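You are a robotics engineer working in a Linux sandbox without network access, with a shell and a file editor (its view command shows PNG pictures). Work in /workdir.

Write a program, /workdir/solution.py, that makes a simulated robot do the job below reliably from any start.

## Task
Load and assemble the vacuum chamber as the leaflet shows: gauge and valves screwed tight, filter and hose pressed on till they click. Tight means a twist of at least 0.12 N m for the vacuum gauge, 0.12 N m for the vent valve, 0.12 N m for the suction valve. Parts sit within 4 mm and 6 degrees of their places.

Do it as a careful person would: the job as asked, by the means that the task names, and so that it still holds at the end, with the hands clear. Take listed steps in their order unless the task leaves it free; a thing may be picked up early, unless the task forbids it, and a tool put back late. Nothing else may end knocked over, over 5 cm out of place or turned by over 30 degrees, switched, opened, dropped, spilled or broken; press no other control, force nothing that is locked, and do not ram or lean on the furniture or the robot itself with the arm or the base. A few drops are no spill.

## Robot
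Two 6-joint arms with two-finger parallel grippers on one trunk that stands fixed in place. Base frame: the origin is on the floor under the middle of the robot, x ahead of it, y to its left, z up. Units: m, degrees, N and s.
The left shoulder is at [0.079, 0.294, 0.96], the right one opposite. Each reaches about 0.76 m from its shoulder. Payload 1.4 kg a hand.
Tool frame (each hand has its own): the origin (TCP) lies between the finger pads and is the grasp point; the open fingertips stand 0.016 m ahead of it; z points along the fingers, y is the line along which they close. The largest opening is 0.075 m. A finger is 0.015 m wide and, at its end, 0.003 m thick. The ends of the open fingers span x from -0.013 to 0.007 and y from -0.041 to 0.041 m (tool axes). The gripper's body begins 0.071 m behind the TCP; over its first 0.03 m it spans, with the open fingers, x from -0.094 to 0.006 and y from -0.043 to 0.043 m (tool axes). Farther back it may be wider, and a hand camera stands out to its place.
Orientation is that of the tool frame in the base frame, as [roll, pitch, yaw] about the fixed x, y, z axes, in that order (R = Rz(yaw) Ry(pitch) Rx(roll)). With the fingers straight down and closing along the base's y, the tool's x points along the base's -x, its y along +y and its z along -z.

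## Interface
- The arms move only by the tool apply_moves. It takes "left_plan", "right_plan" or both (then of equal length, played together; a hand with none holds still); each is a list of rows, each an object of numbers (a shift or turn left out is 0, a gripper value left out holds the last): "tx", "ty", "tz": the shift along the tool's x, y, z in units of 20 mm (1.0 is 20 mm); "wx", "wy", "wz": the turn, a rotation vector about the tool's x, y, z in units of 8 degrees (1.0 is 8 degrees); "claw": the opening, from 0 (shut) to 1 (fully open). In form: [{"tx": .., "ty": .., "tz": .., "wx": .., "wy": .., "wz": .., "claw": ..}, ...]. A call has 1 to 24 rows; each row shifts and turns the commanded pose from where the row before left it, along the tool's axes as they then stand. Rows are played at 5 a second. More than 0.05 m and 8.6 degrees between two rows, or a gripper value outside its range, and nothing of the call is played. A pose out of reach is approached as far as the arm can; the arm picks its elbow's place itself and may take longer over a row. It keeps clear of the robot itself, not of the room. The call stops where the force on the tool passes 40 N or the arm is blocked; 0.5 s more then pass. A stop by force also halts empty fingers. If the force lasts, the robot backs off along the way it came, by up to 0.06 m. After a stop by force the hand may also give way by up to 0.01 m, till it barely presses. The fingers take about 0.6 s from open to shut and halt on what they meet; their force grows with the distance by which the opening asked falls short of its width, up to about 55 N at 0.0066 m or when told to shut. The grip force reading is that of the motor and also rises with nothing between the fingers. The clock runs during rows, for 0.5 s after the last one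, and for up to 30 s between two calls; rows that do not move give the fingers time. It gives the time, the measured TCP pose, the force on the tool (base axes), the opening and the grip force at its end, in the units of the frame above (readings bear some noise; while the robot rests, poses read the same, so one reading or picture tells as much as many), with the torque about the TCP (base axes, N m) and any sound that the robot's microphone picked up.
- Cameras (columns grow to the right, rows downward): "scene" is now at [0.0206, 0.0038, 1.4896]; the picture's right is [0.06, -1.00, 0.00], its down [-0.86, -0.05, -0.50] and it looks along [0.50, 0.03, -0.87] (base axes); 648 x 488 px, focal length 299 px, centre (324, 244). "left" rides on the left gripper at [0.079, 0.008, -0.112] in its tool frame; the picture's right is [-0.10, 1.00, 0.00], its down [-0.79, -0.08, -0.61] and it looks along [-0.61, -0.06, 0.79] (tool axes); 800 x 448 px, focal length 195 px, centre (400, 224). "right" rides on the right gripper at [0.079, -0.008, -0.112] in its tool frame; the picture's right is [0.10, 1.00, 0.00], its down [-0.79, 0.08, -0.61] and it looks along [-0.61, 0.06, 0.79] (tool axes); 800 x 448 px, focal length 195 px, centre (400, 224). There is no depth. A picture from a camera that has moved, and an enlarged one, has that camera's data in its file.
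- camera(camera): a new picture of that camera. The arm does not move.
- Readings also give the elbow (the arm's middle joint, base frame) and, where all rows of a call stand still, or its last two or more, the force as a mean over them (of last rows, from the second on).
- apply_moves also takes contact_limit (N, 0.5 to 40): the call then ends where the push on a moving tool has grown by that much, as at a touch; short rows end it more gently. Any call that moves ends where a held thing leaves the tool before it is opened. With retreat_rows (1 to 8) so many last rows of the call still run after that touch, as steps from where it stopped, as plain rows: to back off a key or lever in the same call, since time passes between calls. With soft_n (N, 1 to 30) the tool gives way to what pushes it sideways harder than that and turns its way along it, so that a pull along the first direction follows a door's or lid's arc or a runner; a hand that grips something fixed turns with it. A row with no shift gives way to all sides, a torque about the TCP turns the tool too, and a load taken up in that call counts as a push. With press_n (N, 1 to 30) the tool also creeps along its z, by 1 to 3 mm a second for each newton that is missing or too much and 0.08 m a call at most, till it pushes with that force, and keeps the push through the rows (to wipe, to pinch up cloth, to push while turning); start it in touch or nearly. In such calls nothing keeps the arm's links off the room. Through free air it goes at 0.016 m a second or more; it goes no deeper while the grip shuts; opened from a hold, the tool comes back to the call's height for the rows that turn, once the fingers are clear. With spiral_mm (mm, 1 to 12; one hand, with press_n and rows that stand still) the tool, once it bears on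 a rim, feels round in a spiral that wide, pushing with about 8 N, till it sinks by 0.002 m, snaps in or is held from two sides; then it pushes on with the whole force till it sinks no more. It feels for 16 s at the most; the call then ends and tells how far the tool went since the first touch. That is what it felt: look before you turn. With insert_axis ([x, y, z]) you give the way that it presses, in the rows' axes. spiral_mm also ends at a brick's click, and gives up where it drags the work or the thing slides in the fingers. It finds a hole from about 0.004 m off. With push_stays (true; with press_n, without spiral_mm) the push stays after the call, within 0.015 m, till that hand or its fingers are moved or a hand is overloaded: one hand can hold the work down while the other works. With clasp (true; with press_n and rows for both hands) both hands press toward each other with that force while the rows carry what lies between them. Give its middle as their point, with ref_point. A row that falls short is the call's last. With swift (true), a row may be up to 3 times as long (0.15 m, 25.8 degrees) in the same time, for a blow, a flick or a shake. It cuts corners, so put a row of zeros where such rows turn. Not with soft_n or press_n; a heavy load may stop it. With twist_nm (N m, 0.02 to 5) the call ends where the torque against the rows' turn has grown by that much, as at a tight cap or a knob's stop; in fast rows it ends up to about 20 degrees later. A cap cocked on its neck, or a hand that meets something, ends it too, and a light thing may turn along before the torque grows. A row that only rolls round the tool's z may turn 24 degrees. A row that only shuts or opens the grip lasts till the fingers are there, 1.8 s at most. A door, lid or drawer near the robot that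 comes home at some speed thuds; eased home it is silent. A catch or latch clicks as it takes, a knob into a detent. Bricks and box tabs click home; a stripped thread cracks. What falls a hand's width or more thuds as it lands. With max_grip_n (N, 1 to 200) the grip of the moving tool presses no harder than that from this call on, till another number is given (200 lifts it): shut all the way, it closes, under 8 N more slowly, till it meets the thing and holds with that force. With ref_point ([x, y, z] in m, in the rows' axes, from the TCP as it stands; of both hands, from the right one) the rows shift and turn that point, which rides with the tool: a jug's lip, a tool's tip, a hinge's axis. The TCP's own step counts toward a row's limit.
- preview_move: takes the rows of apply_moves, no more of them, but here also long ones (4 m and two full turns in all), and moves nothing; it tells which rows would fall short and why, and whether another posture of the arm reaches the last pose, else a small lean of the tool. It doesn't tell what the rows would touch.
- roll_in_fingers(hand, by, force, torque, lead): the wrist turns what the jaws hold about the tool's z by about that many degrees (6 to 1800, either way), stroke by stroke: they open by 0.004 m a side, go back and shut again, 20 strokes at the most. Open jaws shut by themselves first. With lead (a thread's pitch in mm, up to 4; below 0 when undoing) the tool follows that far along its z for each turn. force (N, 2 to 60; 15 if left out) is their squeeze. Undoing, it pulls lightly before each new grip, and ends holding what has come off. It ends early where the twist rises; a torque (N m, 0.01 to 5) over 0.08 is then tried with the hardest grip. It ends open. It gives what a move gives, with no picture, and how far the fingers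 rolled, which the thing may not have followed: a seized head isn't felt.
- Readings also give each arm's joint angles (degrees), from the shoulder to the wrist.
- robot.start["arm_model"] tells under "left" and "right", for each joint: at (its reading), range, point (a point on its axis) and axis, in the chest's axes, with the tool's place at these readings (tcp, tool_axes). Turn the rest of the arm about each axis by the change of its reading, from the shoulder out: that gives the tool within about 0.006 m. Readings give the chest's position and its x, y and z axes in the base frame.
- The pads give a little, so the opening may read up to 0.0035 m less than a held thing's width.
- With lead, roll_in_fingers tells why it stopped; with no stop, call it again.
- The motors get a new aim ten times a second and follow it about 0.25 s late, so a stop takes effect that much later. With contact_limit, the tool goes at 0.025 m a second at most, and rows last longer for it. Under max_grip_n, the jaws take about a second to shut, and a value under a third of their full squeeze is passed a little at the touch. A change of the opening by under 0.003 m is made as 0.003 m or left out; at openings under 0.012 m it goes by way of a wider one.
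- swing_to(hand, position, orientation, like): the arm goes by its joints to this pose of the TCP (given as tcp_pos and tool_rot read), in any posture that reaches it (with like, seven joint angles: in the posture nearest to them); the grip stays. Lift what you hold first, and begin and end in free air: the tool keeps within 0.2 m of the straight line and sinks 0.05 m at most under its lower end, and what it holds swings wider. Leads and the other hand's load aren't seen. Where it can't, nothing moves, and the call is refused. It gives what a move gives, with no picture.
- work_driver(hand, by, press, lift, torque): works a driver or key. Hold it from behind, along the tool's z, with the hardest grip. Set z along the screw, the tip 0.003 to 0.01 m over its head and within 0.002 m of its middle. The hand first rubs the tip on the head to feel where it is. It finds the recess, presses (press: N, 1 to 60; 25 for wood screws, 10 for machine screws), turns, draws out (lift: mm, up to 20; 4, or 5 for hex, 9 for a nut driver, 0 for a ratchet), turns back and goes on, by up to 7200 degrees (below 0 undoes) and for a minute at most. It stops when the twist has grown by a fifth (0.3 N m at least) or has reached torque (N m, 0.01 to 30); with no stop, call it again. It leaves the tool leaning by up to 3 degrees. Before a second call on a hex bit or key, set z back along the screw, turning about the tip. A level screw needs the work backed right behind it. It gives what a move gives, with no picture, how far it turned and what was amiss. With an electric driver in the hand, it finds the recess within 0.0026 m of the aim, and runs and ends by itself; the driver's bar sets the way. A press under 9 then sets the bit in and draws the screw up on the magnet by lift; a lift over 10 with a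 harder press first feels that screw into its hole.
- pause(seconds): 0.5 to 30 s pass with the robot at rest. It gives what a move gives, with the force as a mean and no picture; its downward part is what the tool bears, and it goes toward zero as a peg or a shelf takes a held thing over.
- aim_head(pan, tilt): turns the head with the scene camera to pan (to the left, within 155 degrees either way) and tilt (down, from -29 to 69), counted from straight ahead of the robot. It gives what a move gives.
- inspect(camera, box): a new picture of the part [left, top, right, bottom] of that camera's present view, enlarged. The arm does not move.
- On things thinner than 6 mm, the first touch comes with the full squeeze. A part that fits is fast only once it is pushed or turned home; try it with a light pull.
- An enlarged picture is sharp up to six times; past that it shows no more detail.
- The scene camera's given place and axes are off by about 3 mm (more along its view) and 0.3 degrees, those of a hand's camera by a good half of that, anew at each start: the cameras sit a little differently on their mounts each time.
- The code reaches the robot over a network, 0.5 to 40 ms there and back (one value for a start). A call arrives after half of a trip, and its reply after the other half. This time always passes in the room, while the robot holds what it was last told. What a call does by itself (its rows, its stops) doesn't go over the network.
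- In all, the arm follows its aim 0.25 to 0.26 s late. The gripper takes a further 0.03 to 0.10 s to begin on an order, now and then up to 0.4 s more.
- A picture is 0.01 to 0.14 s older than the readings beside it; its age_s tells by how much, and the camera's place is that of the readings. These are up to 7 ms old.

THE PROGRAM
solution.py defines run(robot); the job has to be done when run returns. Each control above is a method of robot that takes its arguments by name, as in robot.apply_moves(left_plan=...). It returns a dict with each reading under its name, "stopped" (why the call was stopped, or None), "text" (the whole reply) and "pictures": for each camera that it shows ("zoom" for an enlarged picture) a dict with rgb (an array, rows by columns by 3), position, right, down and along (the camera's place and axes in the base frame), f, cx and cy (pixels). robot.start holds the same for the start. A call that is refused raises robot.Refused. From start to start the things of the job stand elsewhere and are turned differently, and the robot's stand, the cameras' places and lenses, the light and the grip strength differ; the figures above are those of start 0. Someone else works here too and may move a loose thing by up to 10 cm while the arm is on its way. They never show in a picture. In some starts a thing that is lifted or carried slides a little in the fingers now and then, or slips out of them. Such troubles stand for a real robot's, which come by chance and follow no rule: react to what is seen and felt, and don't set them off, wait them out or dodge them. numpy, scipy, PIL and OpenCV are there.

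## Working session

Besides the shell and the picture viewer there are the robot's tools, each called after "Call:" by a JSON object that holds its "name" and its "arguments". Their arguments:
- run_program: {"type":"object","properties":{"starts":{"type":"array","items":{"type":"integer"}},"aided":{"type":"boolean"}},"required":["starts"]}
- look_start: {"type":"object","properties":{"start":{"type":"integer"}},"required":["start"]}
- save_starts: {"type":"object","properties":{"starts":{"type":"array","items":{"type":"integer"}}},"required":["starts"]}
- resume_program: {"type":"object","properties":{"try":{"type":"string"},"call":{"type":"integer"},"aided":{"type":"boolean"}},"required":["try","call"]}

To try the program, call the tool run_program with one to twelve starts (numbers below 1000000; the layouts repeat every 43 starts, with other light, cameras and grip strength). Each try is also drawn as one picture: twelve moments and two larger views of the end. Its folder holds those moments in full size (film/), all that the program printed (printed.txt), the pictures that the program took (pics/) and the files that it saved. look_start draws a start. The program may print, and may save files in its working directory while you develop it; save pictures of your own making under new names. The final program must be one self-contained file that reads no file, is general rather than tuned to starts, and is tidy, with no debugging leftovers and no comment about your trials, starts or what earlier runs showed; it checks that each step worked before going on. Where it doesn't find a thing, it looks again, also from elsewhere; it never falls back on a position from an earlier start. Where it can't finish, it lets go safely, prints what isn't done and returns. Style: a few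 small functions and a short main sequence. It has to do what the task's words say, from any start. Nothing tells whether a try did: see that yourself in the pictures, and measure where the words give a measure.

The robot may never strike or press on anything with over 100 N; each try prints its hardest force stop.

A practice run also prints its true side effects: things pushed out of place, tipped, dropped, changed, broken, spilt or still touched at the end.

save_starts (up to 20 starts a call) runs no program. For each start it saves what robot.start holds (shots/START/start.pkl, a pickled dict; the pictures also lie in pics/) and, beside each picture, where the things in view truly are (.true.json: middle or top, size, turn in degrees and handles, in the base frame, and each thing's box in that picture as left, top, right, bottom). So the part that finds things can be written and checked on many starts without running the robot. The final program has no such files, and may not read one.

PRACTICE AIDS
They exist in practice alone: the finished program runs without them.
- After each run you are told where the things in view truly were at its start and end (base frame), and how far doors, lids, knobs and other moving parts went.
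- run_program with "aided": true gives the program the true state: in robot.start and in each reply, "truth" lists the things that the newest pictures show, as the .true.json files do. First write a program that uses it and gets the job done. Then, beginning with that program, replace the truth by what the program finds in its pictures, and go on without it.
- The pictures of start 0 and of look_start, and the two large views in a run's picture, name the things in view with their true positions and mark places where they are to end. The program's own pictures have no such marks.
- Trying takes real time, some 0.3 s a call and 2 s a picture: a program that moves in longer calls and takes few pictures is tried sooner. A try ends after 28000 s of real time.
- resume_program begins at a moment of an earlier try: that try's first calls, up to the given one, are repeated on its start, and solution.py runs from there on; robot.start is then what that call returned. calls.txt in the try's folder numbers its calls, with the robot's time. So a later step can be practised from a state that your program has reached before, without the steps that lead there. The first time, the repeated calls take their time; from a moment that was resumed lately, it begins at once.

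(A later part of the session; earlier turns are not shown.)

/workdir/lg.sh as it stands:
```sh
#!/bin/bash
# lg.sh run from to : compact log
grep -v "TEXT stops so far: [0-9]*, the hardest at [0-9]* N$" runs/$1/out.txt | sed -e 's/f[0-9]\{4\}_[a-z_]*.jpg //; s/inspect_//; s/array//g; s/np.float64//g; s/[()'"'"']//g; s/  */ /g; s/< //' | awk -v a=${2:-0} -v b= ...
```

Call:
{"name": "run_program", "arguments": {"starts": [17,27,25,30,31,2,19,3,6,26], "aided": true}}

```text
start 17: the program ran to its end; ended at 796 s after 310 calls; force stops 2, the hardest at 40 N; side effects: none; picture: runs/037_start17/film.png
truly, at the start (base frame, m): chamber pot middle [0.471, 0.045, 0.782], turned -86.0 degrees; cup carrier middle [0.391, 0.237, 0.774], turned -88.0 degrees; silicone cup middle [0.325, 0.076, 0.769], turned 97.0 degrees; silicone cup middle [0.299, -0.002, 0.769], turned 48.0 degrees; rim gasket middle [0.57, 0.24, 0.747], turned -90.0 degrees; chamber lid middle [0.339, -0.229, 0.76], turned -20.0 degrees; vacuum gauge middle [0.511, -0.123, 0.764], turned -179.0 degrees; vent valve middle [0.358, -0.079, 0.75], turned -5.0 degrees; suction valve middle [0.595, 0.032, 0.75], turned 161.0 degrees; air filter middle [0.545, -0.382, 0.749], turned -166.0 degrees; hose coupler middle [0.293, 0.356, 0.751], turned 121.0 degrees; vacuum hose middle [0.564, 0.304, 0.752]; fittings holder middle [0.57, -0.225, 0.752], turned -90.0 degrees; vacuum pump middle [0.729, 0.17, 0.809], turned -92.0 degrees
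truly, at the end (base frame, m): chamber pot middle [0.47, 0.047, 0.782], turned -84.0 degrees; cup carrier middle [0.471, 0.048, 0.78], turned -84.0 degrees; silicone cup middle [0.465, 0.089, 0.779], turned 13.0 degrees; silicone cup middle [0.476, 0.005, 0.779], turned -105.0 degrees; rim gasket middle [0.57, 0.24, 0.747], turned -90.0 degrees; chamber lid middle [0.339, -0.229, 0.76], turned -20.0 degrees; vacuum gauge middle [0.511, -0.123, 0.764], turned -179.0 degrees; vent valve middle [0.358, -0.079, 0.75], turned -5.0 degrees; suction valve middle [0.595, 0.032, 0.75], turned 161.0 degrees; air filter middle [0.545, -0.382, 0.749], turned -166.0 degrees; hose coupler middle [0.343, 0.405, 0.751], turned 117.0 degrees; glue bottle middle [0.0, -0.92, 0.987], turned -80.0 degrees
the fingers missed the hose
the hose has slipped out of the fingers
the fingers missed the hose
no hand can get at the suction valve
no hand can get at the suction valve
no hand can get at the suction valve
no hand can get at the suction valve

start 27: the program ran to its end; ended at 949 s after 421 calls; force stops 0; side effects: none; picture: runs/037_start27/film.png
truly, at the start (base frame, m): chamber pot middle [0.465, 0.048, 0.782], turned -95.0 degrees; cup carrier middle [0.367, 0.253, 0.774], turned -82.0 degrees; silicone cup middle [0.327, 0.041, 0.769], turned 114.0 degrees; silicone cup middle [0.382, -0.09, 0.769], turned -144.0 degrees; rim gasket middle [0.589, 0.258, 0.747], turned -96.0 degrees; chamber lid middle [0.354, -0.269, 0.76], turned -51.0 degrees; vacuum gauge middle [0.458, -0.107, 0.764], turned -83.0 degrees; vent valve middle [0.313, -0.11, 0.75], turned 24.0 degrees; suction valve middle [0.574, 0.013, 0.75], turned -71.0 degrees;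 air filter middle [0.504, -0.306, 0.757], turned 176.0 degrees; hose coupler middle [0.342, 0.476, 0.751], turned 89.0 degrees; fittings holder middle [0.544, -0.217, 0.752], turned -88.0 degrees
truly, at the end (base frame, m): chamber pot middle [0.463, 0.049, 0.782], turned -95.0 degrees; cup carrier middle [0.464, 0.047, 0.78], turned -97.0 degrees; silicone cup middle [0.469, 0.089, 0.779], turned 17.0 degrees; silicone cup middle [0.459, 0.005, 0.779], turned 76.0 degrees; rim gasket middle [0.462, 0.048, 0.821], turned -123.0 degrees; chamber lid middle [0.461, 0.049, 0.842], turned -73.0 degrees; vacuum gauge middle [0.588, 0.181, 0.764], turned -92.0 degrees; vent valve middle [0.43, 0.013, 0.866], turned 109.0 degrees; suction valve middle [0.574, 0.013, 0.75], turned -71.0 degrees; air filter middle [0.504, -0.306, 0.757], turned 176.0 degrees; hose coupler middle [0.342, 0.476, 0.751], turned 89.0 degrees; fittings holder middle [0.544, -0.217, 0.752], turned -88.0 degrees; leaflet middle [0.749, -0.143, 0.873], turned -83.0 degrees; vacuum pump middle [0.766, 0.212, 0.809], turned -103.0 degrees; vacuum hose middle [0.596, 0.371, 0.752]
no hand can get at the suction valve
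no hand can get at the suction valve
no hand can get at the suction valve
no hand can get at the suction valve
the lid is not where it was
no hand can get at the suction valve
the vent valve is not seen on its stud

start 25: the program ran to its end; ended at 1202 s after 590 calls; force stops 0; side effects: none; picture: runs/037_start25/film.png
truly, at the start (base frame, m): chamber pot middle [0.494, 0.091, 0.782], turned -89.0 degrees; cup carrier middle [0.382, 0.309, 0.774], turned -99.0 degrees; silicone cup middle [0.326, 0.087, 0.769], turned 100.0 degrees; silicone cup middle [0.328, -0.069, 0.769], turned 63.0 degrees; rim gasket middle [0.57, 0.29, 0.747], turned -90.0 degrees; chamber lid middle [0.409, -0.226, 0.76], turned 174.0 degrees; vacuum gauge middle [0.502, -0.076, 0.764], turned -137.0 degrees; vent valve middle [0.389, -0.057, 0.75], turned -126.0 degrees; suction valve middle [0.643, -0.237, 0.75], turned -47.0 degrees; air filter middle [0.615, 0.005, 0.749], turned 123.0 degrees; hose coupler middle [0.367, 0.59, 0.751], turned 127.0 degrees; vacuum hose middle [0.498, 0.533, 0.756]; fittings holder middle [0.564, -0.191, 0.752], turned -92.0 degrees
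truly, at the end (base frame, m): chamber pot middle [0.494, 0.091, 0.782], turned -89.0 degrees; cup carrier middle [0.493, 0.092, 0.78], turned 91.0 degrees; silicone cup middle [0.493, 0.05, 0.779], turned -38.0 degrees; silicone cup middle [0.493, 0.133, 0.779], turned 33.0 degrees; rim gasket middle [0.493, 0.09, 0.821], turned -14.0 degrees; chamber lid middle [0.492, 0.09, 0.842], turned -74.0 degrees; vacuum gauge middle [0.594, 0.028, 0.76], turned 113.0 degrees; vent valve middle [0.428, -0.078, 0.75], turned 31.0 degrees; suction valve middle [0.494, 0.197, 0.75], turned -15.0 degrees; air filter middle [0.676, -0.154, 0.749], turned -14.0 degrees; hose coupler middle [0.367, 0.59, 0.751], turned 127.0 degrees; fittings holder middle [0.564, -0.191, 0.752], turned -92.0 degrees; leaflet middle [0.782, -0.049, 0.873], turned -89.0 degrees; glue bottle middle [0.0, -0.87, 0.987], turned -80.0 degrees; vacuum pump middle [0.724, 0.338, 0.809], turned -89.0 degrees
no hand can get at the filter
no hand can get at the filter
no hand can get at the filter
no hand can get at the filter
the gauge is not seen on its stud
the suction valve has left its stud
the vent valve is not seen on its stud

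start 30: the program ran to its end; ended at 866 s after 374 calls; force stops 0; side effects: vc lid is still touched; picture: runs/037_start30/film.png
truly, at the start (base frame, m): chamber pot middle [0.425, 0.088, 0.782], turned -86.0 degrees; cup carrier middle [0.321, 0.281, 0.774], turned 97.0 degrees; silicone cup middle [0.253, 0.088, 0.769], turned -10.0 degrees; silicone cup middle [0.273, 0.014, 0.769], turned -111.0 degrees; rim gasket middle [0.525, 0.319, 0.747], turned -85.0 degrees; chamber lid middle [0.37, -0.116, 0.76], turned -90.0 degrees; vacuum gauge middle [0.564, -0.193, 0.764], turned 96.0 degrees; vent valve middle [0.56, 0.136, 0.75], turned 98.0 degrees; suction valve middle [0.403, -0.331, 0.75], turned -128.0 degrees; air filter middle [0.584, -0.304, 0.749], turned -90.0 degrees; hose coupler middle [0.332, 0.407, 0.751], turned 91.0 degrees; fittings holder middle [0.52, -0.156, 0.752], turned -89.0 degrees; vacuum hose middle [0.561, 0.385, 0.753]; leaflet middle [0.738, -0.121, 0.873], turned -94.0 degrees
truly, at the end (base frame, m): chamber pot middle [0.425, 0.087, 0.782], turned -86.0 degrees; cup carrier middle [0.427, 0.088, 0.78], turned 94.0 degrees; silicone cup middle [0.424, 0.129, 0.779], turned -5.0 degrees; silicone cup middle [0.429, 0.047, 0.779], turned 19.0 degrees; rim gasket middle [0.425, 0.086, 0.821], turned -55.0 degrees; chamber lid middle [0.424, 0.085, 0.842], turned -73.0 degrees; vacuum gauge middle [0.534, 0.048, 0.764], turned -50.0 degrees; vent valve middle [0.338, 0.226, 0.75], turned -32.0 degrees; suction valve middle [0.403, -0.331, 0.75], turned -128.0 degrees; air filter middle [0.584, -0.304, 0.749], turned -90.0 degrees; hose coupler middle [0.332, 0.406, 0.751], turned 91.0 degrees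; fittings holder middle [0.518, -0.156, 0.752], turned -90.0 degrees; leaflet middle [0.738, -0.121, 0.873], turned -94.0 degrees; vacuum hose middle [0.561, 0.385, 0.752]; vacuum pump middle [0.768, 0.324, 0.809], turned -80.0 degrees
the gasket has slipped out of the fingers
the gauge is not seen on its stud
a pose is out of the right arm's reach
a pose is out of the right arm's reach
no hand can get at the gauge
a pose is out of the right arm's reach
a pose is out of the right arm's reach
a pose is out of the right arm's reach

start 31: the program ran to its end; ended at 1589 s after 829 calls; force stops 0; side effects: none; picture: runs/037_start31/film.png
truly, at the start (base frame, m): chamber pot middle [0.375, -0.085, 0.782], turned -90.0 degrees; cup carrier middle [0.261, 0.137, 0.774], turned -71.0 degrees; silicone cup middle [0.217, -0.121, 0.769], turned -77.0 degrees; silicone cup middle [0.229, -0.208, 0.769], turned 114.0 degrees; rim gasket middle [0.494, 0.117, 0.747], turned -89.0 degrees; chamber lid middle [0.325, -0.393, 0.76], turned -172.0 degrees; vacuum gauge middle [0.494, -0.349, 0.78], turned 61.0 degrees; vent valve middle [0.538, -0.159, 0.75], turned 158.0 degrees; suction valve middle [0.529, -0.067, 0.75], turned -6.0 degrees; hose coupler middle [0.252, 0.007, 0.751], turned 163.0 degrees; vacuum hose middle [0.385, 0.069, 0.759]; fittings holder middle [0.47, -0.325, 0.752], turned -90.0 degrees; leaflet middle [0.695, -0.264, 0.873], turned -93.0 degrees
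truly, at the end (base frame, m): chamber pot middle [0.375, -0.085, 0.782], turned -90.0 degrees; cup carrier middle [0.375, -0.084, 0.78], turned -90.0 degrees; silicone cup middle [0.376, -0.042, 0.779], turned -166.0 degrees; silicone cup middle [0.233, -0.158, 0.761], turned 176.0 degrees; rim gasket middle [0.375, -0.086, 0.821], turned -147.0 degrees; chamber lid middle [0.374, -0.087, 0.842], turned -76.0 degrees; vacuum gauge middle [0.498, 0.091, 0.76], turned -70.0 degrees; vent valve middle [0.302, -0.277, 0.75], turned -32.0 degrees; suction valve middle [0.313, 0.079, 0.753], turned -93.0 degrees; air filter middle [0.48, -0.106, 0.749], turned 128.0 degrees; hose coupler middle [0.181, 0.281, 0.751], turned 87.0 degrees; vacuum hose middle [0.407, 0.154, 0.756]; vacuum pump middle [0.738, 0.063, 0.809], turned -97.0 degrees; fittings holder middle [0.47, -0.325, 0.752], turned -90.0 degrees; leaflet middle [0.695, -0.264, 0.873], turned -93.0 degrees
the second cup has slipped out of the fingers
the gauge is not seen on its stud
no hand can take the suction valve toward its place
the vent valve does not find its place on the lid
the gauge does not find its place on the lid
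the suction valve is not seen on its stud
the vent valve does not find its place on the lid
a pose is out of the right arm's reach

start 2: the program ran to its end; ended at 1389 s after 713 calls; force stops 0; side effects: vc lid is still touched; picture: runs/037_start2/film.png
truly, at the start (base frame, m): chamber pot middle [0.364, -0.063, 0.782], turned -89.0 degrees; cup carrier middle [0.284, 0.14, 0.774], turned 97.0 degrees; silicone cup middle [0.205, -0.038, 0.769], turned -68.0 degrees; silicone cup middle [0.322, -0.205, 0.769], turned -72.0 degrees; rim gasket middle [0.479, 0.156, 0.747], turned -91.0 degrees; chamber lid middle [0.292, -0.354, 0.76], turned -10.0 degrees; vacuum gauge middle [0.593, -0.16, 0.764], turned -107.0 degrees; vent valve middle [0.435, -0.481, 0.75], turned -102.0 degrees; suction valve middle [0.514, -0.07, 0.75], turned 99.0 degrees; air filter middle [0.543, -0.409, 0.749], turned 104.0 degrees; hose coupler middle [0.346, 0.3, 0.757], turned 101.0 degrees; fittings holder middle [0.466, -0.325, 0.752], turned -95.0 degrees; leaflet middle [0.72, -0.203, 0.873], turned -84.0 degrees; vacuum hose middle [0.549, 0.285, 0.753]
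truly, at the end (base frame, m): chamber pot middle [0.369, -0.063, 0.782], turned -92.0 degrees; cup carrier middle [0.37, -0.063, 0.78], turned -93.0 degrees; silicone cup middle [0.369, -0.105, 0.779], turned 18.0 degrees; silicone cup middle [0.373, -0.022, 0.779], turned -115.0 degrees; rim gasket middle [0.37, -0.064, 0.821], turned -25.0 degrees; chamber lid middle [0.521, -0.374, 0.778], turned -143.0 degrees; vacuum gauge middle [0.557, -0.417, 0.802], turned -180.0 degrees; vent valve middle [0.47, -0.379, 0.812], turned 67.0 degrees; suction valve middle [0.545, -0.322, 0.8], turned -34.0 degrees; air filter middle [0.542, -0.41, 0.749], turned 104.0 degrees; hose coupler middle [0.346, 0.3, 0.757], turned 101.0 degrees; fittings holder middle [0.466, -0.325, 0.752], turned -95.0 degrees; leaflet middle [0.72, -0.203, 0.873], turned -84.0 degrees
the gauge is not where it was
the filter is not where it was
a pose is out of the right arm's reach
a pose is out of the right arm's reach
a pose is out of the right arm's reach
a pose is out of the right arm's reach
a pose is out of the right arm's reach
a pose is out of the right arm's reach

start 19: the program ran to its end; ended at 1464 s after 667 calls; force stops 0; side effects: none; picture: runs/037_start19/film.png
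truly, at the start (base frame, m): chamber pot middle [0.425, 0.115, 0.782], turned -90.0 degrees; cup carrier middle [0.311, 0.314, 0.774], turned -154.0 degrees; silicone cup middle [0.296, 0.148, 0.769], turned -117.0 degrees; silicone cup middle [0.256, 0.063, 0.769], turned -165.0 degrees; rim gasket middle [0.534, 0.344, 0.747], turned -93.0 degrees; chamber lid middle [0.347, -0.179, 0.76], turned -12.0 degrees; vacuum gauge middle [0.559, 0.09, 0.764], turned 27.0 degrees; vent valve middle [0.47, -0.01, 0.752], turned -155.0 degrees; suction valve middle [0.598, -0.012, 0.75], turned 56.0 degrees; air filter middle [0.543, -0.295, 0.749], turned 145.0 degrees; hose coupler middle [0.55, 0.214, 0.751], turned -21.0 degrees; fittings holder middle [0.52, -0.125, 0.752], turned -90.0 degrees
truly, at the end (base frame, m): chamber pot middle [0.425, 0.113, 0.782], turned -89.0 degrees; cup carrier middle [0.424, 0.113, 0.78], turned 92.0 degrees; silicone cup middle [0.421, 0.155, 0.779], turned -75.0 degrees; silicone cup middle [0.425, 0.07, 0.779], turned 7.0 degrees; rim gasket middle [0.425, 0.112, 0.821], turned -43.0 degrees; chamber lid middle [0.425, 0.111, 0.842], turned -72.0 degrees; vacuum gauge middle [0.473, 0.09, 0.859], turned -149.0 degrees; vent valve middle [0.317, 0.024, 0.752], turned 164.0 degrees; suction valve middle [0.321, -0.035, 0.75], turned -129.0 degrees; air filter middle [0.543, -0.295, 0.749], turned 145.0 degrees; hose coupler middle [0.55, 0.282, 0.751], turned -171.0 degrees; fittings holder middle [0.52, -0.125, 0.752], turned -90.0 degrees; glue bottle middle [-0.05, -0.82, 0.987], turned -80.0 degrees; leaflet middle [0.743, -0.044, 0.873], turned -87.0 degrees
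no hand can get at the coupler
the coupler has slid in the fingers
the gauge is not seen on its stud
the suction valve has slipped out of the fingers
the vent valve is not seen on its stud
the gauge is not seen on its stud
the suction valve does not find its place on the lid
the vent valve has left its stud

start 3: the program ran to its end; ended at 1764 s after 1015 calls; force stops 0; side effects: none; picture: runs/037_start3/film.png
truly, at the start (base frame, m): chamber pot middle [0.383, 0.016, 0.782], turned -92.0 degrees; cup carrier middle [0.26, 0.235, 0.774], turned -15.0 degrees; silicone cup middle [0.238, 0.059, 0.769], turned -172.0 degrees; silicone cup middle [0.359, -0.111, 0.769], turned -172.0 degrees; rim gasket middle [0.46, 0.265, 0.747], turned -87.0 degrees; chamber lid middle [0.32, -0.299, 0.76], turned 87.0 degrees; vacuum gauge middle [0.484, -0.169, 0.78], turned -14.0 degrees; vent valve middle [0.527, 0.02, 0.75], turned -77.0 degrees; suction valve middle [0.466, -0.366, 0.767], turned -45.0 degrees; air filter middle [0.523, -0.083, 0.749], turned -164.0 degrees; hose coupler middle [0.366, 0.448, 0.751], turned -30.0 degrees; fittings holder middle [0.46, -0.237, 0.752], turned -89.0 degrees; vacuum hose middle [0.465, 0.344, 0.754]; leaflet middle [0.704, -0.171, 0.873], turned -80.0 degrees
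truly, at the end (base frame, m): chamber pot middle [0.383, 0.016, 0.782], turned -92.0 degrees; cup carrier middle [0.383, 0.015, 0.78], turned -91.0 degrees; silicone cup middle [0.381, -0.027, 0.779], turned -153.0 degrees; silicone cup middle [0.384, 0.056, 0.779], turned -175.0 degrees; rim gasket middle [0.383, 0.014, 0.821], turned -46.0 degrees; chamber lid middle [0.382, 0.013, 0.842], turned -76.0 degrees; vacuum gauge middle [0.343, -0.183, 0.764], turned -15.0 degrees; vent valve middle [0.31, -0.025, 0.851], turned -114.0 degrees; suction valve middle [0.381, 0.085, 0.851], turned -48.0 degrees; air filter middle [0.523, -0.083, 0.749], turned -164.0 degrees; hose coupler middle [0.366, 0.448, 0.751], turned -30.0 degrees; vacuum hose middle [0.465, 0.344, 0.754]; fittings holder middle [0.463, -0.238, 0.752], turned -87.0 degrees; twine middle [0.1, -0.94, 0.935], turned -90.0 degrees; vacuum pump middle [0.728, 0.182, 0.809], turned -107.0 degrees; leaflet middle [0.704, -0.171, 0.873], turned -80.0 degrees
the gauge is not seen on its stud
the suction valve is not seen on its stud
the vent valve does not find its place on the lid
the gauge does not find its place on the lid
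the suction valve is not seen on its stud
the vent valve is not seen on its stud
the gauge does not find its place on the lid
the suction valve is not seen on its stud

start 6: the program ran to its end; ended at 1863 s after 934 calls; force stops 1, the hardest at 40 N; side effects: vc hose is still touched; picture: runs/037_start6/film.png
truly, at the start (base frame, m): chamber pot middle [0.389, -0.08, 0.782], turned -95.0 degrees; cup carrier middle [0.261, 0.107, 0.774], turned 85.0 degrees; silicone cup middle [0.218, -0.062, 0.769], turned -106.0 degrees; silicone cup middle [0.27, -0.214, 0.769], turned -112.0 degrees; rim gasket middle [0.454, 0.129, 0.747], turned -90.0 degrees; chamber lid middle [0.278, -0.405, 0.76], turned -41.0 degrees; vacuum gauge middle [0.521, -0.061, 0.764], turned -76.0 degrees; vent valve middle [0.525, -0.47, 0.75], turned -24.0 degrees; suction valve middle [0.54, -0.376, 0.75], turned 151.0 degrees; air filter middle [0.404, -0.4, 0.749], turned 37.0 degrees; hose coupler middle [0.2, 0.349, 0.751], turned -121.0 degrees; vacuum hose middle [0.379, 0.203, 0.757]; fittings holder middle [0.478, -0.342, 0.752], turned -92.0 degrees; vacuum pump middle [0.646, 0.153, 0.809], turned -94.0 degrees; leaflet middle [0.717, -0.214, 0.873], turned -92.0 degrees
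truly, at the end (base frame, m): chamber pot middle [0.389, -0.08, 0.782], turned -96.0 degrees; cup carrier middle [0.391, -0.08, 0.78], turned 85.0 degrees; silicone cup middle [0.389, -0.121, 0.779], turned -31.0 degrees; silicone cup middle [0.396, -0.037, 0.779], turned -98.0 degrees; rim gasket middle [0.388, -0.08, 0.821], turned 6.0 degrees; chamber lid middle [0.387, -0.079, 0.842], turned -94.0 degrees; vacuum gauge middle [0.443, -0.083, 0.867], turned 59.0 degrees; vent valve middle [0.354, -0.125, 0.87], turned -124.0 degrees; suction valve middle [0.364, -0.029, 0.87], turned 109.0 degrees; air filter middle [0.356, -0.126, 0.902], turned -134.0 degrees; hose coupler middle [0.198, 0.349, 0.751], turned 48.0 degrees; vacuum hose middle [0.355, 0.197, 0.756]; vacuum pump middle [0.646, 0.153, 0.809], turned -94.0 degrees; fittings holder middle [0.477, -0.342, 0.752], turned -93.0 degrees
the fingers missed the coupler
the fingers missed the coupler
the fingers missed the coupler
the fingers missed the coupler
the left hand was stopped
the fingers missed the coupler
the fingers missed the coupler
the fingers missed the coupler

start 26: the program ran to its end; ended at 1332 s after 627 calls; force stops 0; side effects: vc suction is still touched; picture: runs/037_start26/film.png
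truly, at the start (base frame, m): chamber pot middle [0.449, -0.069, 0.782], turned 167.0 degrees; cup carrier middle [0.227, 0.094, 0.774], turned 56.0 degrees; silicone cup middle [0.38, -0.222, 0.769], turned 83.0 degrees; silicone cup middle [0.262, -0.129, 0.769], turned -81.0 degrees; rim gasket middle [0.458, 0.155, 0.747], turned -94.0 degrees; chamber lid middle [0.294, -0.408, 0.76], turned 75.0 degrees; vacuum gauge middle [0.528, -0.338, 0.764], turned 76.0 degrees; vent valve middle [0.315, -0.263, 0.75], turned -35.0 degrees; suction valve middle [0.531, -0.419, 0.75], turned -2.0 degrees; air filter middle [0.487, -0.278, 0.765], turned -39.0 degrees; hose coupler middle [0.312, 0.352, 0.751], turned 106.0 degrees; fittings holder middle [0.482, -0.346, 0.752], turned -95.0 degrees; leaflet middle [0.697, -0.243, 0.873], turned -89.0 degrees; vacuum hose middle [0.545, 0.233, 0.753]
truly, at the end (base frame, m): chamber pot middle [0.449, -0.069, 0.782], turned 167.0 degrees; cup carrier middle [0.45, -0.067, 0.78], turned 90.0 degrees; silicone cup middle [0.45, -0.11, 0.779], turned -167.0 degrees; silicone cup middle [0.451, -0.026, 0.779], turned -100.0 degrees; rim gasket middle [0.449, -0.069, 0.821], turned 39.0 degrees; chamber lid middle [0.448, -0.07, 0.842], turned -74.0 degrees; vacuum gauge middle [0.57, -0.396, 0.759], turned -159.0 degrees; vent valve middle [0.407, -0.118, 0.867], turned -129.0 degrees; suction valve middle [0.427, -0.021, 0.878], turned 47.0 degrees; air filter middle [0.487, -0.277, 0.765], turned 38.0 degrees; hose coupler middle [0.312, 0.352, 0.751], turned 106.0 degrees; vacuum pump middle [0.678, 0.079, 0.809], turned -102.0 degrees; vacuum hose middle [0.545, 0.233, 0.753]; leaflet middle [0.697, -0.243, 0.873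], turned -89.0 degrees; fittings holder middle [0.482, -0.346, 0.752], turned -95.0 degrees
the gauge is not seen on its stud
no grasp on the suction valve holds up to a close look
the vent valve does not find its place on the lid
the gauge is not seen on its stud
no grasp on the suction valve holds up to a close look
the vent valve is not seen on its stud
the gauge is not seen on its stud
the lid is not where it was
```

```bash
cd /workdir && cat lq.sh; grep -n -E "DONE|MISHAP|TROUBLE" runs/037_start3/out.txt | head -40; awk '/DONE gasket/{f=1} f' runs/037_start3/out.txt | cut -c1-200 | head -120
```

```text
#!/bin/bash
W=${W:-170} ./lg.sh $@ | sed -e 's/, 0\.0\b//g; s/TEXT.*: the force.*/STOP/; s/ tilt 0\/0,//' | grep -v "TypeError\|search $\|> pick\|> approach\|> clear_hands\|> stand_on"
24:[54 117s] DONE carrier cpu 44
44:[81 181s] DONE first cup cpu 63
64:[108 256s] DONE second cup cpu 93
99:[159 376s] DONE gasket cpu 139
121:[188 429s] DONE lid cpu 145
180:[296 605s]    TROUBLE in inspect_chamber the lid is not where it was
182:[296 605s]   TROUBLE in sits the lid is not where it was
184:[296 605s]  TROUBLE in start_thread the gauge is not seen on its stud
185:[296 605s] MISHAP the gauge is not seen on its stud do_stage/attempt/attempt/screw_on/start_thread
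257:[421 815s]    TROUBLE in inspect_chamber the lid is not where it was
259:[421 815s]   TROUBLE in sits the lid is not where it was
261:[421 815s]  TROUBLE in start_thread the suction valve is not seen on its stud
262:[421 815s] MISHAP the suction valve is not seen on its stud do_stage/attempt/attempt/screw_on/start_thread
319:[517 965s]   TROUBLE in stand_on the vent valve does not find its place on the lid
320:[517 965s]  TROUBLE in start_thread the vent valve does not find its place on the lid
321:[517 965s] MISHAP the vent valve does not find its place on the lid do_stage/attempt/attempt/screw_on/start_thread/stand_on
393:[630 1138s]   TROUBLE in stand_on the gauge does not find its place on the lid
394:[630 1138s]  TROUBLE in start_thread the gauge does not find its place on the lid
395:[630 1138s] MISHAP the gauge does not find its place on the lid do_stage/attempt/attempt/screw_on/start_thread/stand_on
453:[724 1289s]   TROUBLE in sits the suction valve is not seen in its place
455:[724 1289s]  TROUBLE in start_thread the suction valve is not seen on its stud
456:[724 1289s] MISHAP the suction valve is not seen on its stud do_stage/attempt/attempt/screw_on/start_thread
517:[829 1447s]   TROUBLE in sits the vent valve is not seen in its place
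519:[829 1447s]  TROUBLE in start_thread the vent valve is not seen on its stud
520:[829 1447s] MISHAP the vent valve is not seen on its stud do_stage/attempt/attempt/screw_on/start_thread
584:[938 1619s]   TROUBLE in stand_on the gauge does not find its place on the lid
585:[938 1619s]  TROUBLE in start_thread the gauge does not find its place on the lid
586:[938 1619s] MISHAP the gauge does not find its place on the lid do_stage/attempt/attempt/screw_on/start_thread/stand_on
630:[1014 1763s]   TROUBLE in sits the suction valve is not seen in its place
632:[1014 1763s]  TROUBLE in start_thread the suction valve is not seen on its stud
633:[1014 1763s] MISHAP the suction valve is not seen on its stud do_stage/attempt/attempt/screw_on/start_thread
[159 376s] DONE gasket cpu 139
[159 376s] STATE 159 coupler
[159 376s] FWD coupler cpu 139
[159 376s] STATE 159 lid
[159 376s] > approach lid
[162 385s]  < inspect_part right lid ('f0162_part_lid.jpg [0.69]', '[3.4 2.3 2.2] tilt 0/0')
[162 385s] < approach lid right [ 323. -296.  775.] pitch 10 yaw -93 cost 1.1 open 49 hold [ 1.2 -0.  35.9] -> right [383.  14. 865.] pitch 10 yaw 89
[162 385s] > pick
[164 390s]  < inspect_part right lid ('f0164_part_lid.jpg [0.69]', '[3.4 1.9 2.3] tilt 0/0')
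[168 394s]  < inspect_load right ('f0168_load_lid.jpg [0.66]', '[2.3 2.9 2.7] tilt 1/1', 'w 24.3')
[170 402s] > line_up right gasket
[171 402s]   < inspect_load right ('f0171_load_lid.jpg [0.65]', '[3.  3.5 5.1] tilt 1/2', 'w 24.3')
[172 402s]   < inspect_chamber right gasket ('f0172_base_gasket.jpg [0.68, 0.64, 0.0, 0.75, 0.82]', '[3.2 4.1 3.4] tilt 0/0', 'yaw 39.0/-49.0', 'rel [24.1 38.7 39.7]')
[172 402s]  < inspect_place right gasket False
[177 417s]   < inspect_load right ('f0177_load_lid.jpg [0.64]', '[3.9 3.  3.7] tilt 1/0', 'w 24.3')
[178 417s]   < inspect_chamber right gasket ('f0178_base_gasket.jpg [0.75, 0.0, 0.0, 0.0, 0.0]', '[3.9 2.7 2.8] tilt 0/0', 'yaw 39.0/-49.0', 'rel [ 0.3  1.8 18.9]')
[178 417s]  < inspect_place right gasket False
[181 424s]   < inspect_load right ('f0181_load_lid.jpg [0.65]', '[4.4 2.5 4.1] tilt 0/0', 'w 24.3')
[182 424s]   < inspect_chamber right gasket ('f0182_base_gasket.jpg [0.68, 0.0, 0.0, 0.0, 0.0]', '[3.8 2.7 2.8] tilt 0/0', 'yaw 39.0/-49.0', 'rel [ 0.4 -0.5 20.3]')
[182 424s]  < inspect_place right gasket False
[187 429s]  < inspect_chamber right gasket ('f0187_base_gasket.jpg [0.87, 0.0, 0.0, 0.0, 0.0]', '[2.3 3.8 2.4] tilt 0/0', 'yaw 39.0/-49.0', None)
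[188 429s] < sits right lid gasket (True, 'f0188_sits_lid.jpg [0.6]', '[3.  3.1 5.9] tilt 0/0', array([0.7, 0.6, 0. ]))
[188 429s] DONE lid cpu 145
[198 435s]  < search 
[198 435s] < survey pump ? leaf 6 pot 4 hold 5 gaug 15 suct 8 vent 4 filt 2 coup 9
[198 435s] STATE 198 gauge
[198 435s] > start_thread gauge lid
[198 435s]  > approach gauge
[200 467s]   < inspect_part right gauge ('f0200_part_gauge.jpg [0.52]', '[11.3  3.2 -9.1] tilt 5/0')
[200 467s]  < approach gauge right [ 494. -166.  785.] pitch 25 yaw -13 cost 0.5 open 72 hold [ 0.  0. 38.] -> right [442.  17. 888.] pitch 20 yaw 79
[200 467s]  > pick
[203 476s]   < inspect_part right gauge ('f0203_part_gauge.jpg [0.78]', '[ 2.2  3.6 -1.8] tilt 0/0')
[205 480s]   < inspect_part right gauge ('f0205_part_gauge.jpg [0.79]', '[ 2.3  4.1 -1.8] tilt 0/0')
[209 485s]   < inspect_load right ('f0209_load_gauge.jpg [0.64]', '[ 2.7  3.  -0.3] tilt 1/1', 'w 46.8')
[210 489s]  > stand_on right lid
[210 489s]   > line_up right lid
[211 489s]     < inspect_load right ('f0211_load_gauge.jpg [0.69]', '[3.7 3.9 1. ] tilt 1/2', 'w 46.8')
[212 489s]     < inspect_chamber right lid ('f0212_base_lid.jpg [0.61, 0.0, 0.0, 0.0, 0.0, 0.0]', '[3.2 4.6 3.9] tilt 0/0', 'yaw -91.5/-91.0', 'rel [ 1.6 53.2 51.4]')
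[213 489s]    < inspect_place right lid foot [ 1.6 -3.3 51.8] true [ 0.6 -3.  51.3]
[217 500s]     < inspect_load right ('f0217_load_gauge.jpg [0.69]', '[3.  4.2 0.8] tilt 0/1', 'w 46.8')
[218 500s]     < inspect_chamber right lid ('f0218_base_lid.jpg [0.58, 0.0, 0.0, 0.0, 0.0, 0.0]', '[2.1 4.6 4.5] tilt 0/0', 'yaw -91.4/-91.0', 'rel [ 0.  56.9 32.6]')
[219 500s]    < inspect_place right lid foot [ 0.1  0.3 33.4] true [-0.3  0.  33.3]
[223 505s]    < inspect_load right ('f0223_load_gauge.jpg [0.6]', '[3.3 3.7 0.6] tilt 2/0', 'w 46.5')
[224 505s]    < inspect_chamber right lid ('f0224_base_lid.jpg [0.35, 0.0, 0.0, 0.0, 0.0, 0.0]', '[2.2 2.8 3.6] tilt 0/0', 'yaw -90.6/-76.0', 'rel [-15.5  55.   25.4]')
[225 505s]   < inspect_place right lid foot [-15.5  -1.   25.4] true [-13.5  -2.1  25.3]
[227 513s]   > line_up right lid
[228 513s]     < inspect_load right ('f0228_load_gauge.jpg [0.56]', '[ 3.3  4.9 -0.6] tilt 0/3', 'w 46.5')
[229 513s]     < inspect_chamber right lid ('f0229_base_lid.jpg [0.32, 0.0, 0.0, 0.0, 0.0, 0.0]', '[1.8 5.4 4.2] tilt 0/0', 'yaw -90.7/-76.0', 'rel [-1.1 56.6 49.4]')
[230 513s]    < inspect_place right lid foot [-1.1  0.6 49.4] true [-1.6 -1.  51.3]
[236 531s]     < inspect_load right ('f0236_load_gauge.jpg [0.71]', '[2.1 4.6 0.9] tilt 0/1', 'w 46.2')
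[237 531s]     < inspect_chamber right lid ('f0237_base_lid.jpg [0.33, 0.0, 0.0, 0.0, 0.0, 0.0]', '[1.9 5.2 4.4] tilt 0/0', 'yaw -90.8/-76.0', 'rel [-0.2 54.3 32.8]')
[238 531s]    < inspect_place right lid foot [-0.2 -1.7 32.8] true [-0.7 -2.  33.3]
[240 536s]     < inspect_load right ('f0240_load_gauge.jpg [0.72]', '[ 3.4  3.6 -0.1] tilt 1/1', 'w 46.2')
[241 536s]     < inspect_chamber right lid ('f0241_base_lid.jpg [0.33, 0.0, 0.0, 0.0, 0.0, 0.0]', '[1.7 5.  4.5] tilt 0/0', 'yaw -90.5/-76.0', 'rel [-0.2 56.9 34.7]')
[242 536s]    < inspect_place right lid foot [-0.2  0.9 34.7] true [-1.5 -1.  36.3]
[246 542s]    < inspect_load right ('f0246_load_gauge.jpg [0.75]', '[3.3 3.  0.3] tilt 1/1', 'w 46.2')
[247 542s]    < inspect_chamber right lid ('f0247_base_lid.jpg [0.4, 0.0, 0.0, 0.0, 0.0, 0.0]', '[2.2 3.3 4.7] tilt 0/0', 'yaw -90.5/-76.0', 'rel [-3.4 59.4 30.9]')
[248 542s]   < inspect_place right lid foot [-3.4  3.4 30.9] true [-3.5  2.  32.3]
[250 545s]   > line_up right lid
[251 545s]     < inspect_load right ('f0251_load_gauge.jpg [0.7]', '[2.3 4.3 1.1] tilt 1/1', 'w 46.2')
[252 545s]     < inspect_chamber right lid ('f0252_base_lid.jpg [0.32, 0.0, 0.0, 0.0, 0.0, 0.0]', '[1.4 5.8 4.8] tilt 0/0', 'yaw -90.6/-76.0', 'rel [ 0.7 59.3 51.6]')
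[253 545s]    < inspect_place right lid foot [ 0.7  3.3 51.6] true [-0.7  2.  52.3]
[257 556s]     < inspect_load right ('f0257_load_gauge.jpg [0.72]', '[2.3 4.  1.2] tilt 0/1', 'w 46.2')
[258 556s]     < inspect_chamber right lid ('f0258_base_lid.jpg [0.33, 0.0, 0.0, 0.0, 0.0, 0.0]', '[1.5 4.9 5. ] tilt 0/0', 'yaw -90.5/-76.0', 'rel [-0.5 55.8 32.5]')
[259 556s]    < inspect_place right lid foot [-0.5 -0.2 32.5] true [-1.5 -1.  33.3]
[263 562s]    < inspect_load right ('f0263_load_gauge.jpg [0.75]', '[2.8 3.9 0.6] tilt 1/1', 'w 46.2')
[264 562s]    < inspect_chamber right lid ('f0264_base_lid.jpg [0.39, 0.0, 0.0, 0.0, 0.0, 0.0]', '[1.4 3.6 5. ] tilt 0/0', 'yaw -90.6/-76.0', 'rel [-4.1 59.8 27.9]')
[265 562s]   < inspect_place right lid foot [-4.1  3.8 27.9] true [-3.6  2.  29.3]
[267 565s]   > line_up right lid
[268 565s]     < inspect_load right ('f0268_load_gauge.jpg [0.72]', '[2.8 4.6 0.5] tilt 0/0', 'w 46.2')
[269 565s]     < inspect_chamber right lid ('f0269_base_lid.jpg [0.32, 0.0, 0.0, 0.0, 0.0, 0.0]', '[1.8 6.  3.8] tilt 0/0', 'yaw -90.5/-76.0', 'rel [ 0.9 57.1 47.9]')
[270 565s]    < inspect_place right lid foot [ 0.9  1.1 47.9] true [-0.5 -0.  48.3]
[275 580s]     < inspect_load right ('f0275_load_gauge.jpg [0.7]', '[3.4 3.1 0.6] tilt 2/2', 'w 46.2')
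[276 580s]     < inspect_chamber right lid ('f0276_base_lid.jpg [0.33, 0.0, 0.0, 0.0, 0.0, 0.0]', '[2.2 4.9 4.2] tilt 0/0', 'yaw -90.7/-76.0', 'rel [-1.8 58.2 28.8]')
[277 580s]    < inspect_place right lid foot [-1.8  2.2 28.8] true [-3.6 -0.  29.3]
[281 593s]     < inspect_load right ('f0281_load_gauge.jpg [0.69]', '[3.1 3.  0.7] tilt 0/1', 'w 46.2')
[282 593s]     < inspect_chamber right lid ('f0282_base_lid.jpg [0.31, 0.0, 0.0, 0.0, 0.0, 0.0]', '[2.8 4.8 4.5] tilt 0/0', 'yaw -90.7/-76.0', 'rel [ 0.1 55.3 33.6]')
[283 593s]    < inspect_place right lid foot [ 0.1 -0.7 33.6] true [-1.7 -1.  34.3]
[287 598s]    < inspect_load right ('f0287_load_gauge.jpg [0.76]', '[2.3 4.  0.5] tilt 0/0', 'w 46.2')
[288 598s]    < inspect_chamber right lid ('f0288_base_lid.jpg [0.36, 0.0, 0.0, 0.0, 0.0, 0.0]', '[1.1 4.  4.7] tilt 0/0', 'yaw -90.3/-76.0', 'rel [-2.3 58.3 28. ]')
[289 598s]   < inspect_place right lid foot [-2.3  2.3 28. ] true [-2.3  1.  29.3]
[296 605s]    TROUBLE in inspect_chamber the lid is not where it was
[296 605s]   < inspect_chamber right lid ('f0296_base_lid.jpg [0.11, 0.0, 0.0, 0.0, 0.0, 0.0, 0.07]', '[1.1 4.  4.7] tilt 0/0', 'yaw -90.3/-76.0', None)
[296 605s]   TROUBLE in sits the lid is not where it was
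[296 605s]  < sits right gauge lid (None, 'f0296_sits_gauge.jpg [0.07]', '[17.1 21.7 13.9] tilt 0/68', array([ 0., -0.,  0.]))
[296 605s]  TROUBLE in start_thread the gauge is not seen on its stud
[296 605s] MISHAP the gauge is not seen on its stud do_stage/attempt/attempt/screw_on/start_thread
[296 605s] > clear_hands
[310 614s]  < search 
[310 614s]  < search gauge 0.75 [3.1 2.1 0.8] tilt 68/68
[310 614s] < survey pump ? leaf 19 pot 3 hold 5 gaug 3 suct 8 vent 4 filt 3 coup 9
[310 614s] STATE 310 suction valve
[310 614s] > start_thread suction valve lid
[310 614s]  > approach suction valve
[312 649s]   < inspect_part right suction valve ('f0312_part_suction_valve.jpg [0.77]', '[ 3.2  1.4 -1.5] tilt 89/90')
[312 649s]  < approach suction valve right [ 473. -362.  774.] pitch -9 yaw 45 cost 1.8 open 48 hold [ 4.5  7.6 31.6] -> right [ 333. -168.  762.] pitch -11 yaw 140
[312 649s]  > pick
[314 659s]   < inspect_part right suction valve ('f0314_part_suction_valve.jpg [0.76]', '[ 2.9  1.  -2. ] tilt 90/90')
[318 664s]   < inspect_load right ('f0318_load_suction_valve.jpg [0.75]', '[ 3.3  2.6 -1.7] tilt 90/90', 'w 26.1')
[318 664s]  > lay_down right
[320 673s]   < inspect_load right ('f0320_load_suction_valve.jpg [0.75]', '[ 3.2  4.4 -1.1] tilt 90/90', 'w 26.1')
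[325 681s]  > approach suction valve
[330 704s]   < inspect_part left suction valve ('f0330_part_suction_valve.jpg [0.55]', '[3.1 1.8 3.6] tilt 91/91')
[330 704s]  < approach suction valve left [ 328. -171.  760.] pitch 41 yaw -37 cost 2.0 open 48 hold [ 2.   5.  34.5] -> left [358.  70. 883.] pitch -50 yaw 58
[330 704s]  > pick
[332 711s]   < inspect_part left suction valve ('f0332_part_suction_valve.jpg [0.74]', '[0.  1.2 5.6] tilt 91/91')
[334 715s]   < inspect_part left suction valve ('f0334_part_suction_valve.jpg [0.74]', '[0.9 2.4 5.6] tilt 91/91')
[338 721s]   < inspect_load left ('f0338_load_suction_valve.jpg [0.69]', '[1.7 0.5 7.8] tilt 90/90', 'w 26.1')
[340 729s]  > stand_on left lid
[340 729s]   > line_up left lid
[341 729s]     < inspect_load left ('f0341_load_suction_valve.jpg [0.61]', '[-0.2  0.6  3.7] tilt 1/1', 'w 26.1')
[342 729s]     < inspect_chamber left lid ('f0342_base_lid.jpg [0.31, 0.0, 0.75, 0.0, 0.0, 0.0]', '[-0.1  1.2  7.7] tilt 0/0', 'yaw -89.9/-76.0', 'rel [-51.5 -24.8  57.5]')
[343 729s]    < inspect_place left lid foot [-3.   3.2 57.5] true [-3.6  4.1 58.5]
[346 737s]     < inspect_load left ('f0346_load_suction_valve.jpg [0.61]', '[0.3 1.8 3.6] tilt 0/1', 'w 26.1')
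[347 737s]     < inspect_chamber left lid ('f0347_base_lid.jpg [0.28, 0.0, 0.81, 0.0, 0.0, 0.0]', '[0.8 1.5 7.7] tilt 0/0', 'yaw -89.7/-76.0', 'rel [-48.5 -29.6  33.5]')
[348 737s]    < inspect_place left lid foot [-0.  -1.6 33.5] true [ 0.4  0.2 34.5]
[350 746s]     < inspect_load left ('f0350_load_suction_valve.jpg [0.6]', '[0.9 2.3 4.2] tilt 0/1', 'w 26.1')
[351 746s]     < inspect_chamber left lid ('f0351_base_lid.jpg [0.29, 0.0, 0.84, 0.0, 0.0, 0.0]', '[0.9 2.  7.5] tilt 0/0', 'yaw -89.6/-76.0', 'rel [-48.6 -27.9  33.2]')
[352 746s]    < inspect_place left lid foot [-0.1  0.1 33.2] true [ 0.3  1.4 33.5]
[356 751s]    < inspect_load left ('f0356_load_suction_valve.jpg [0.67]', '[1.7 0.1 4.1] tilt 1/2', 'w 26.1')
```

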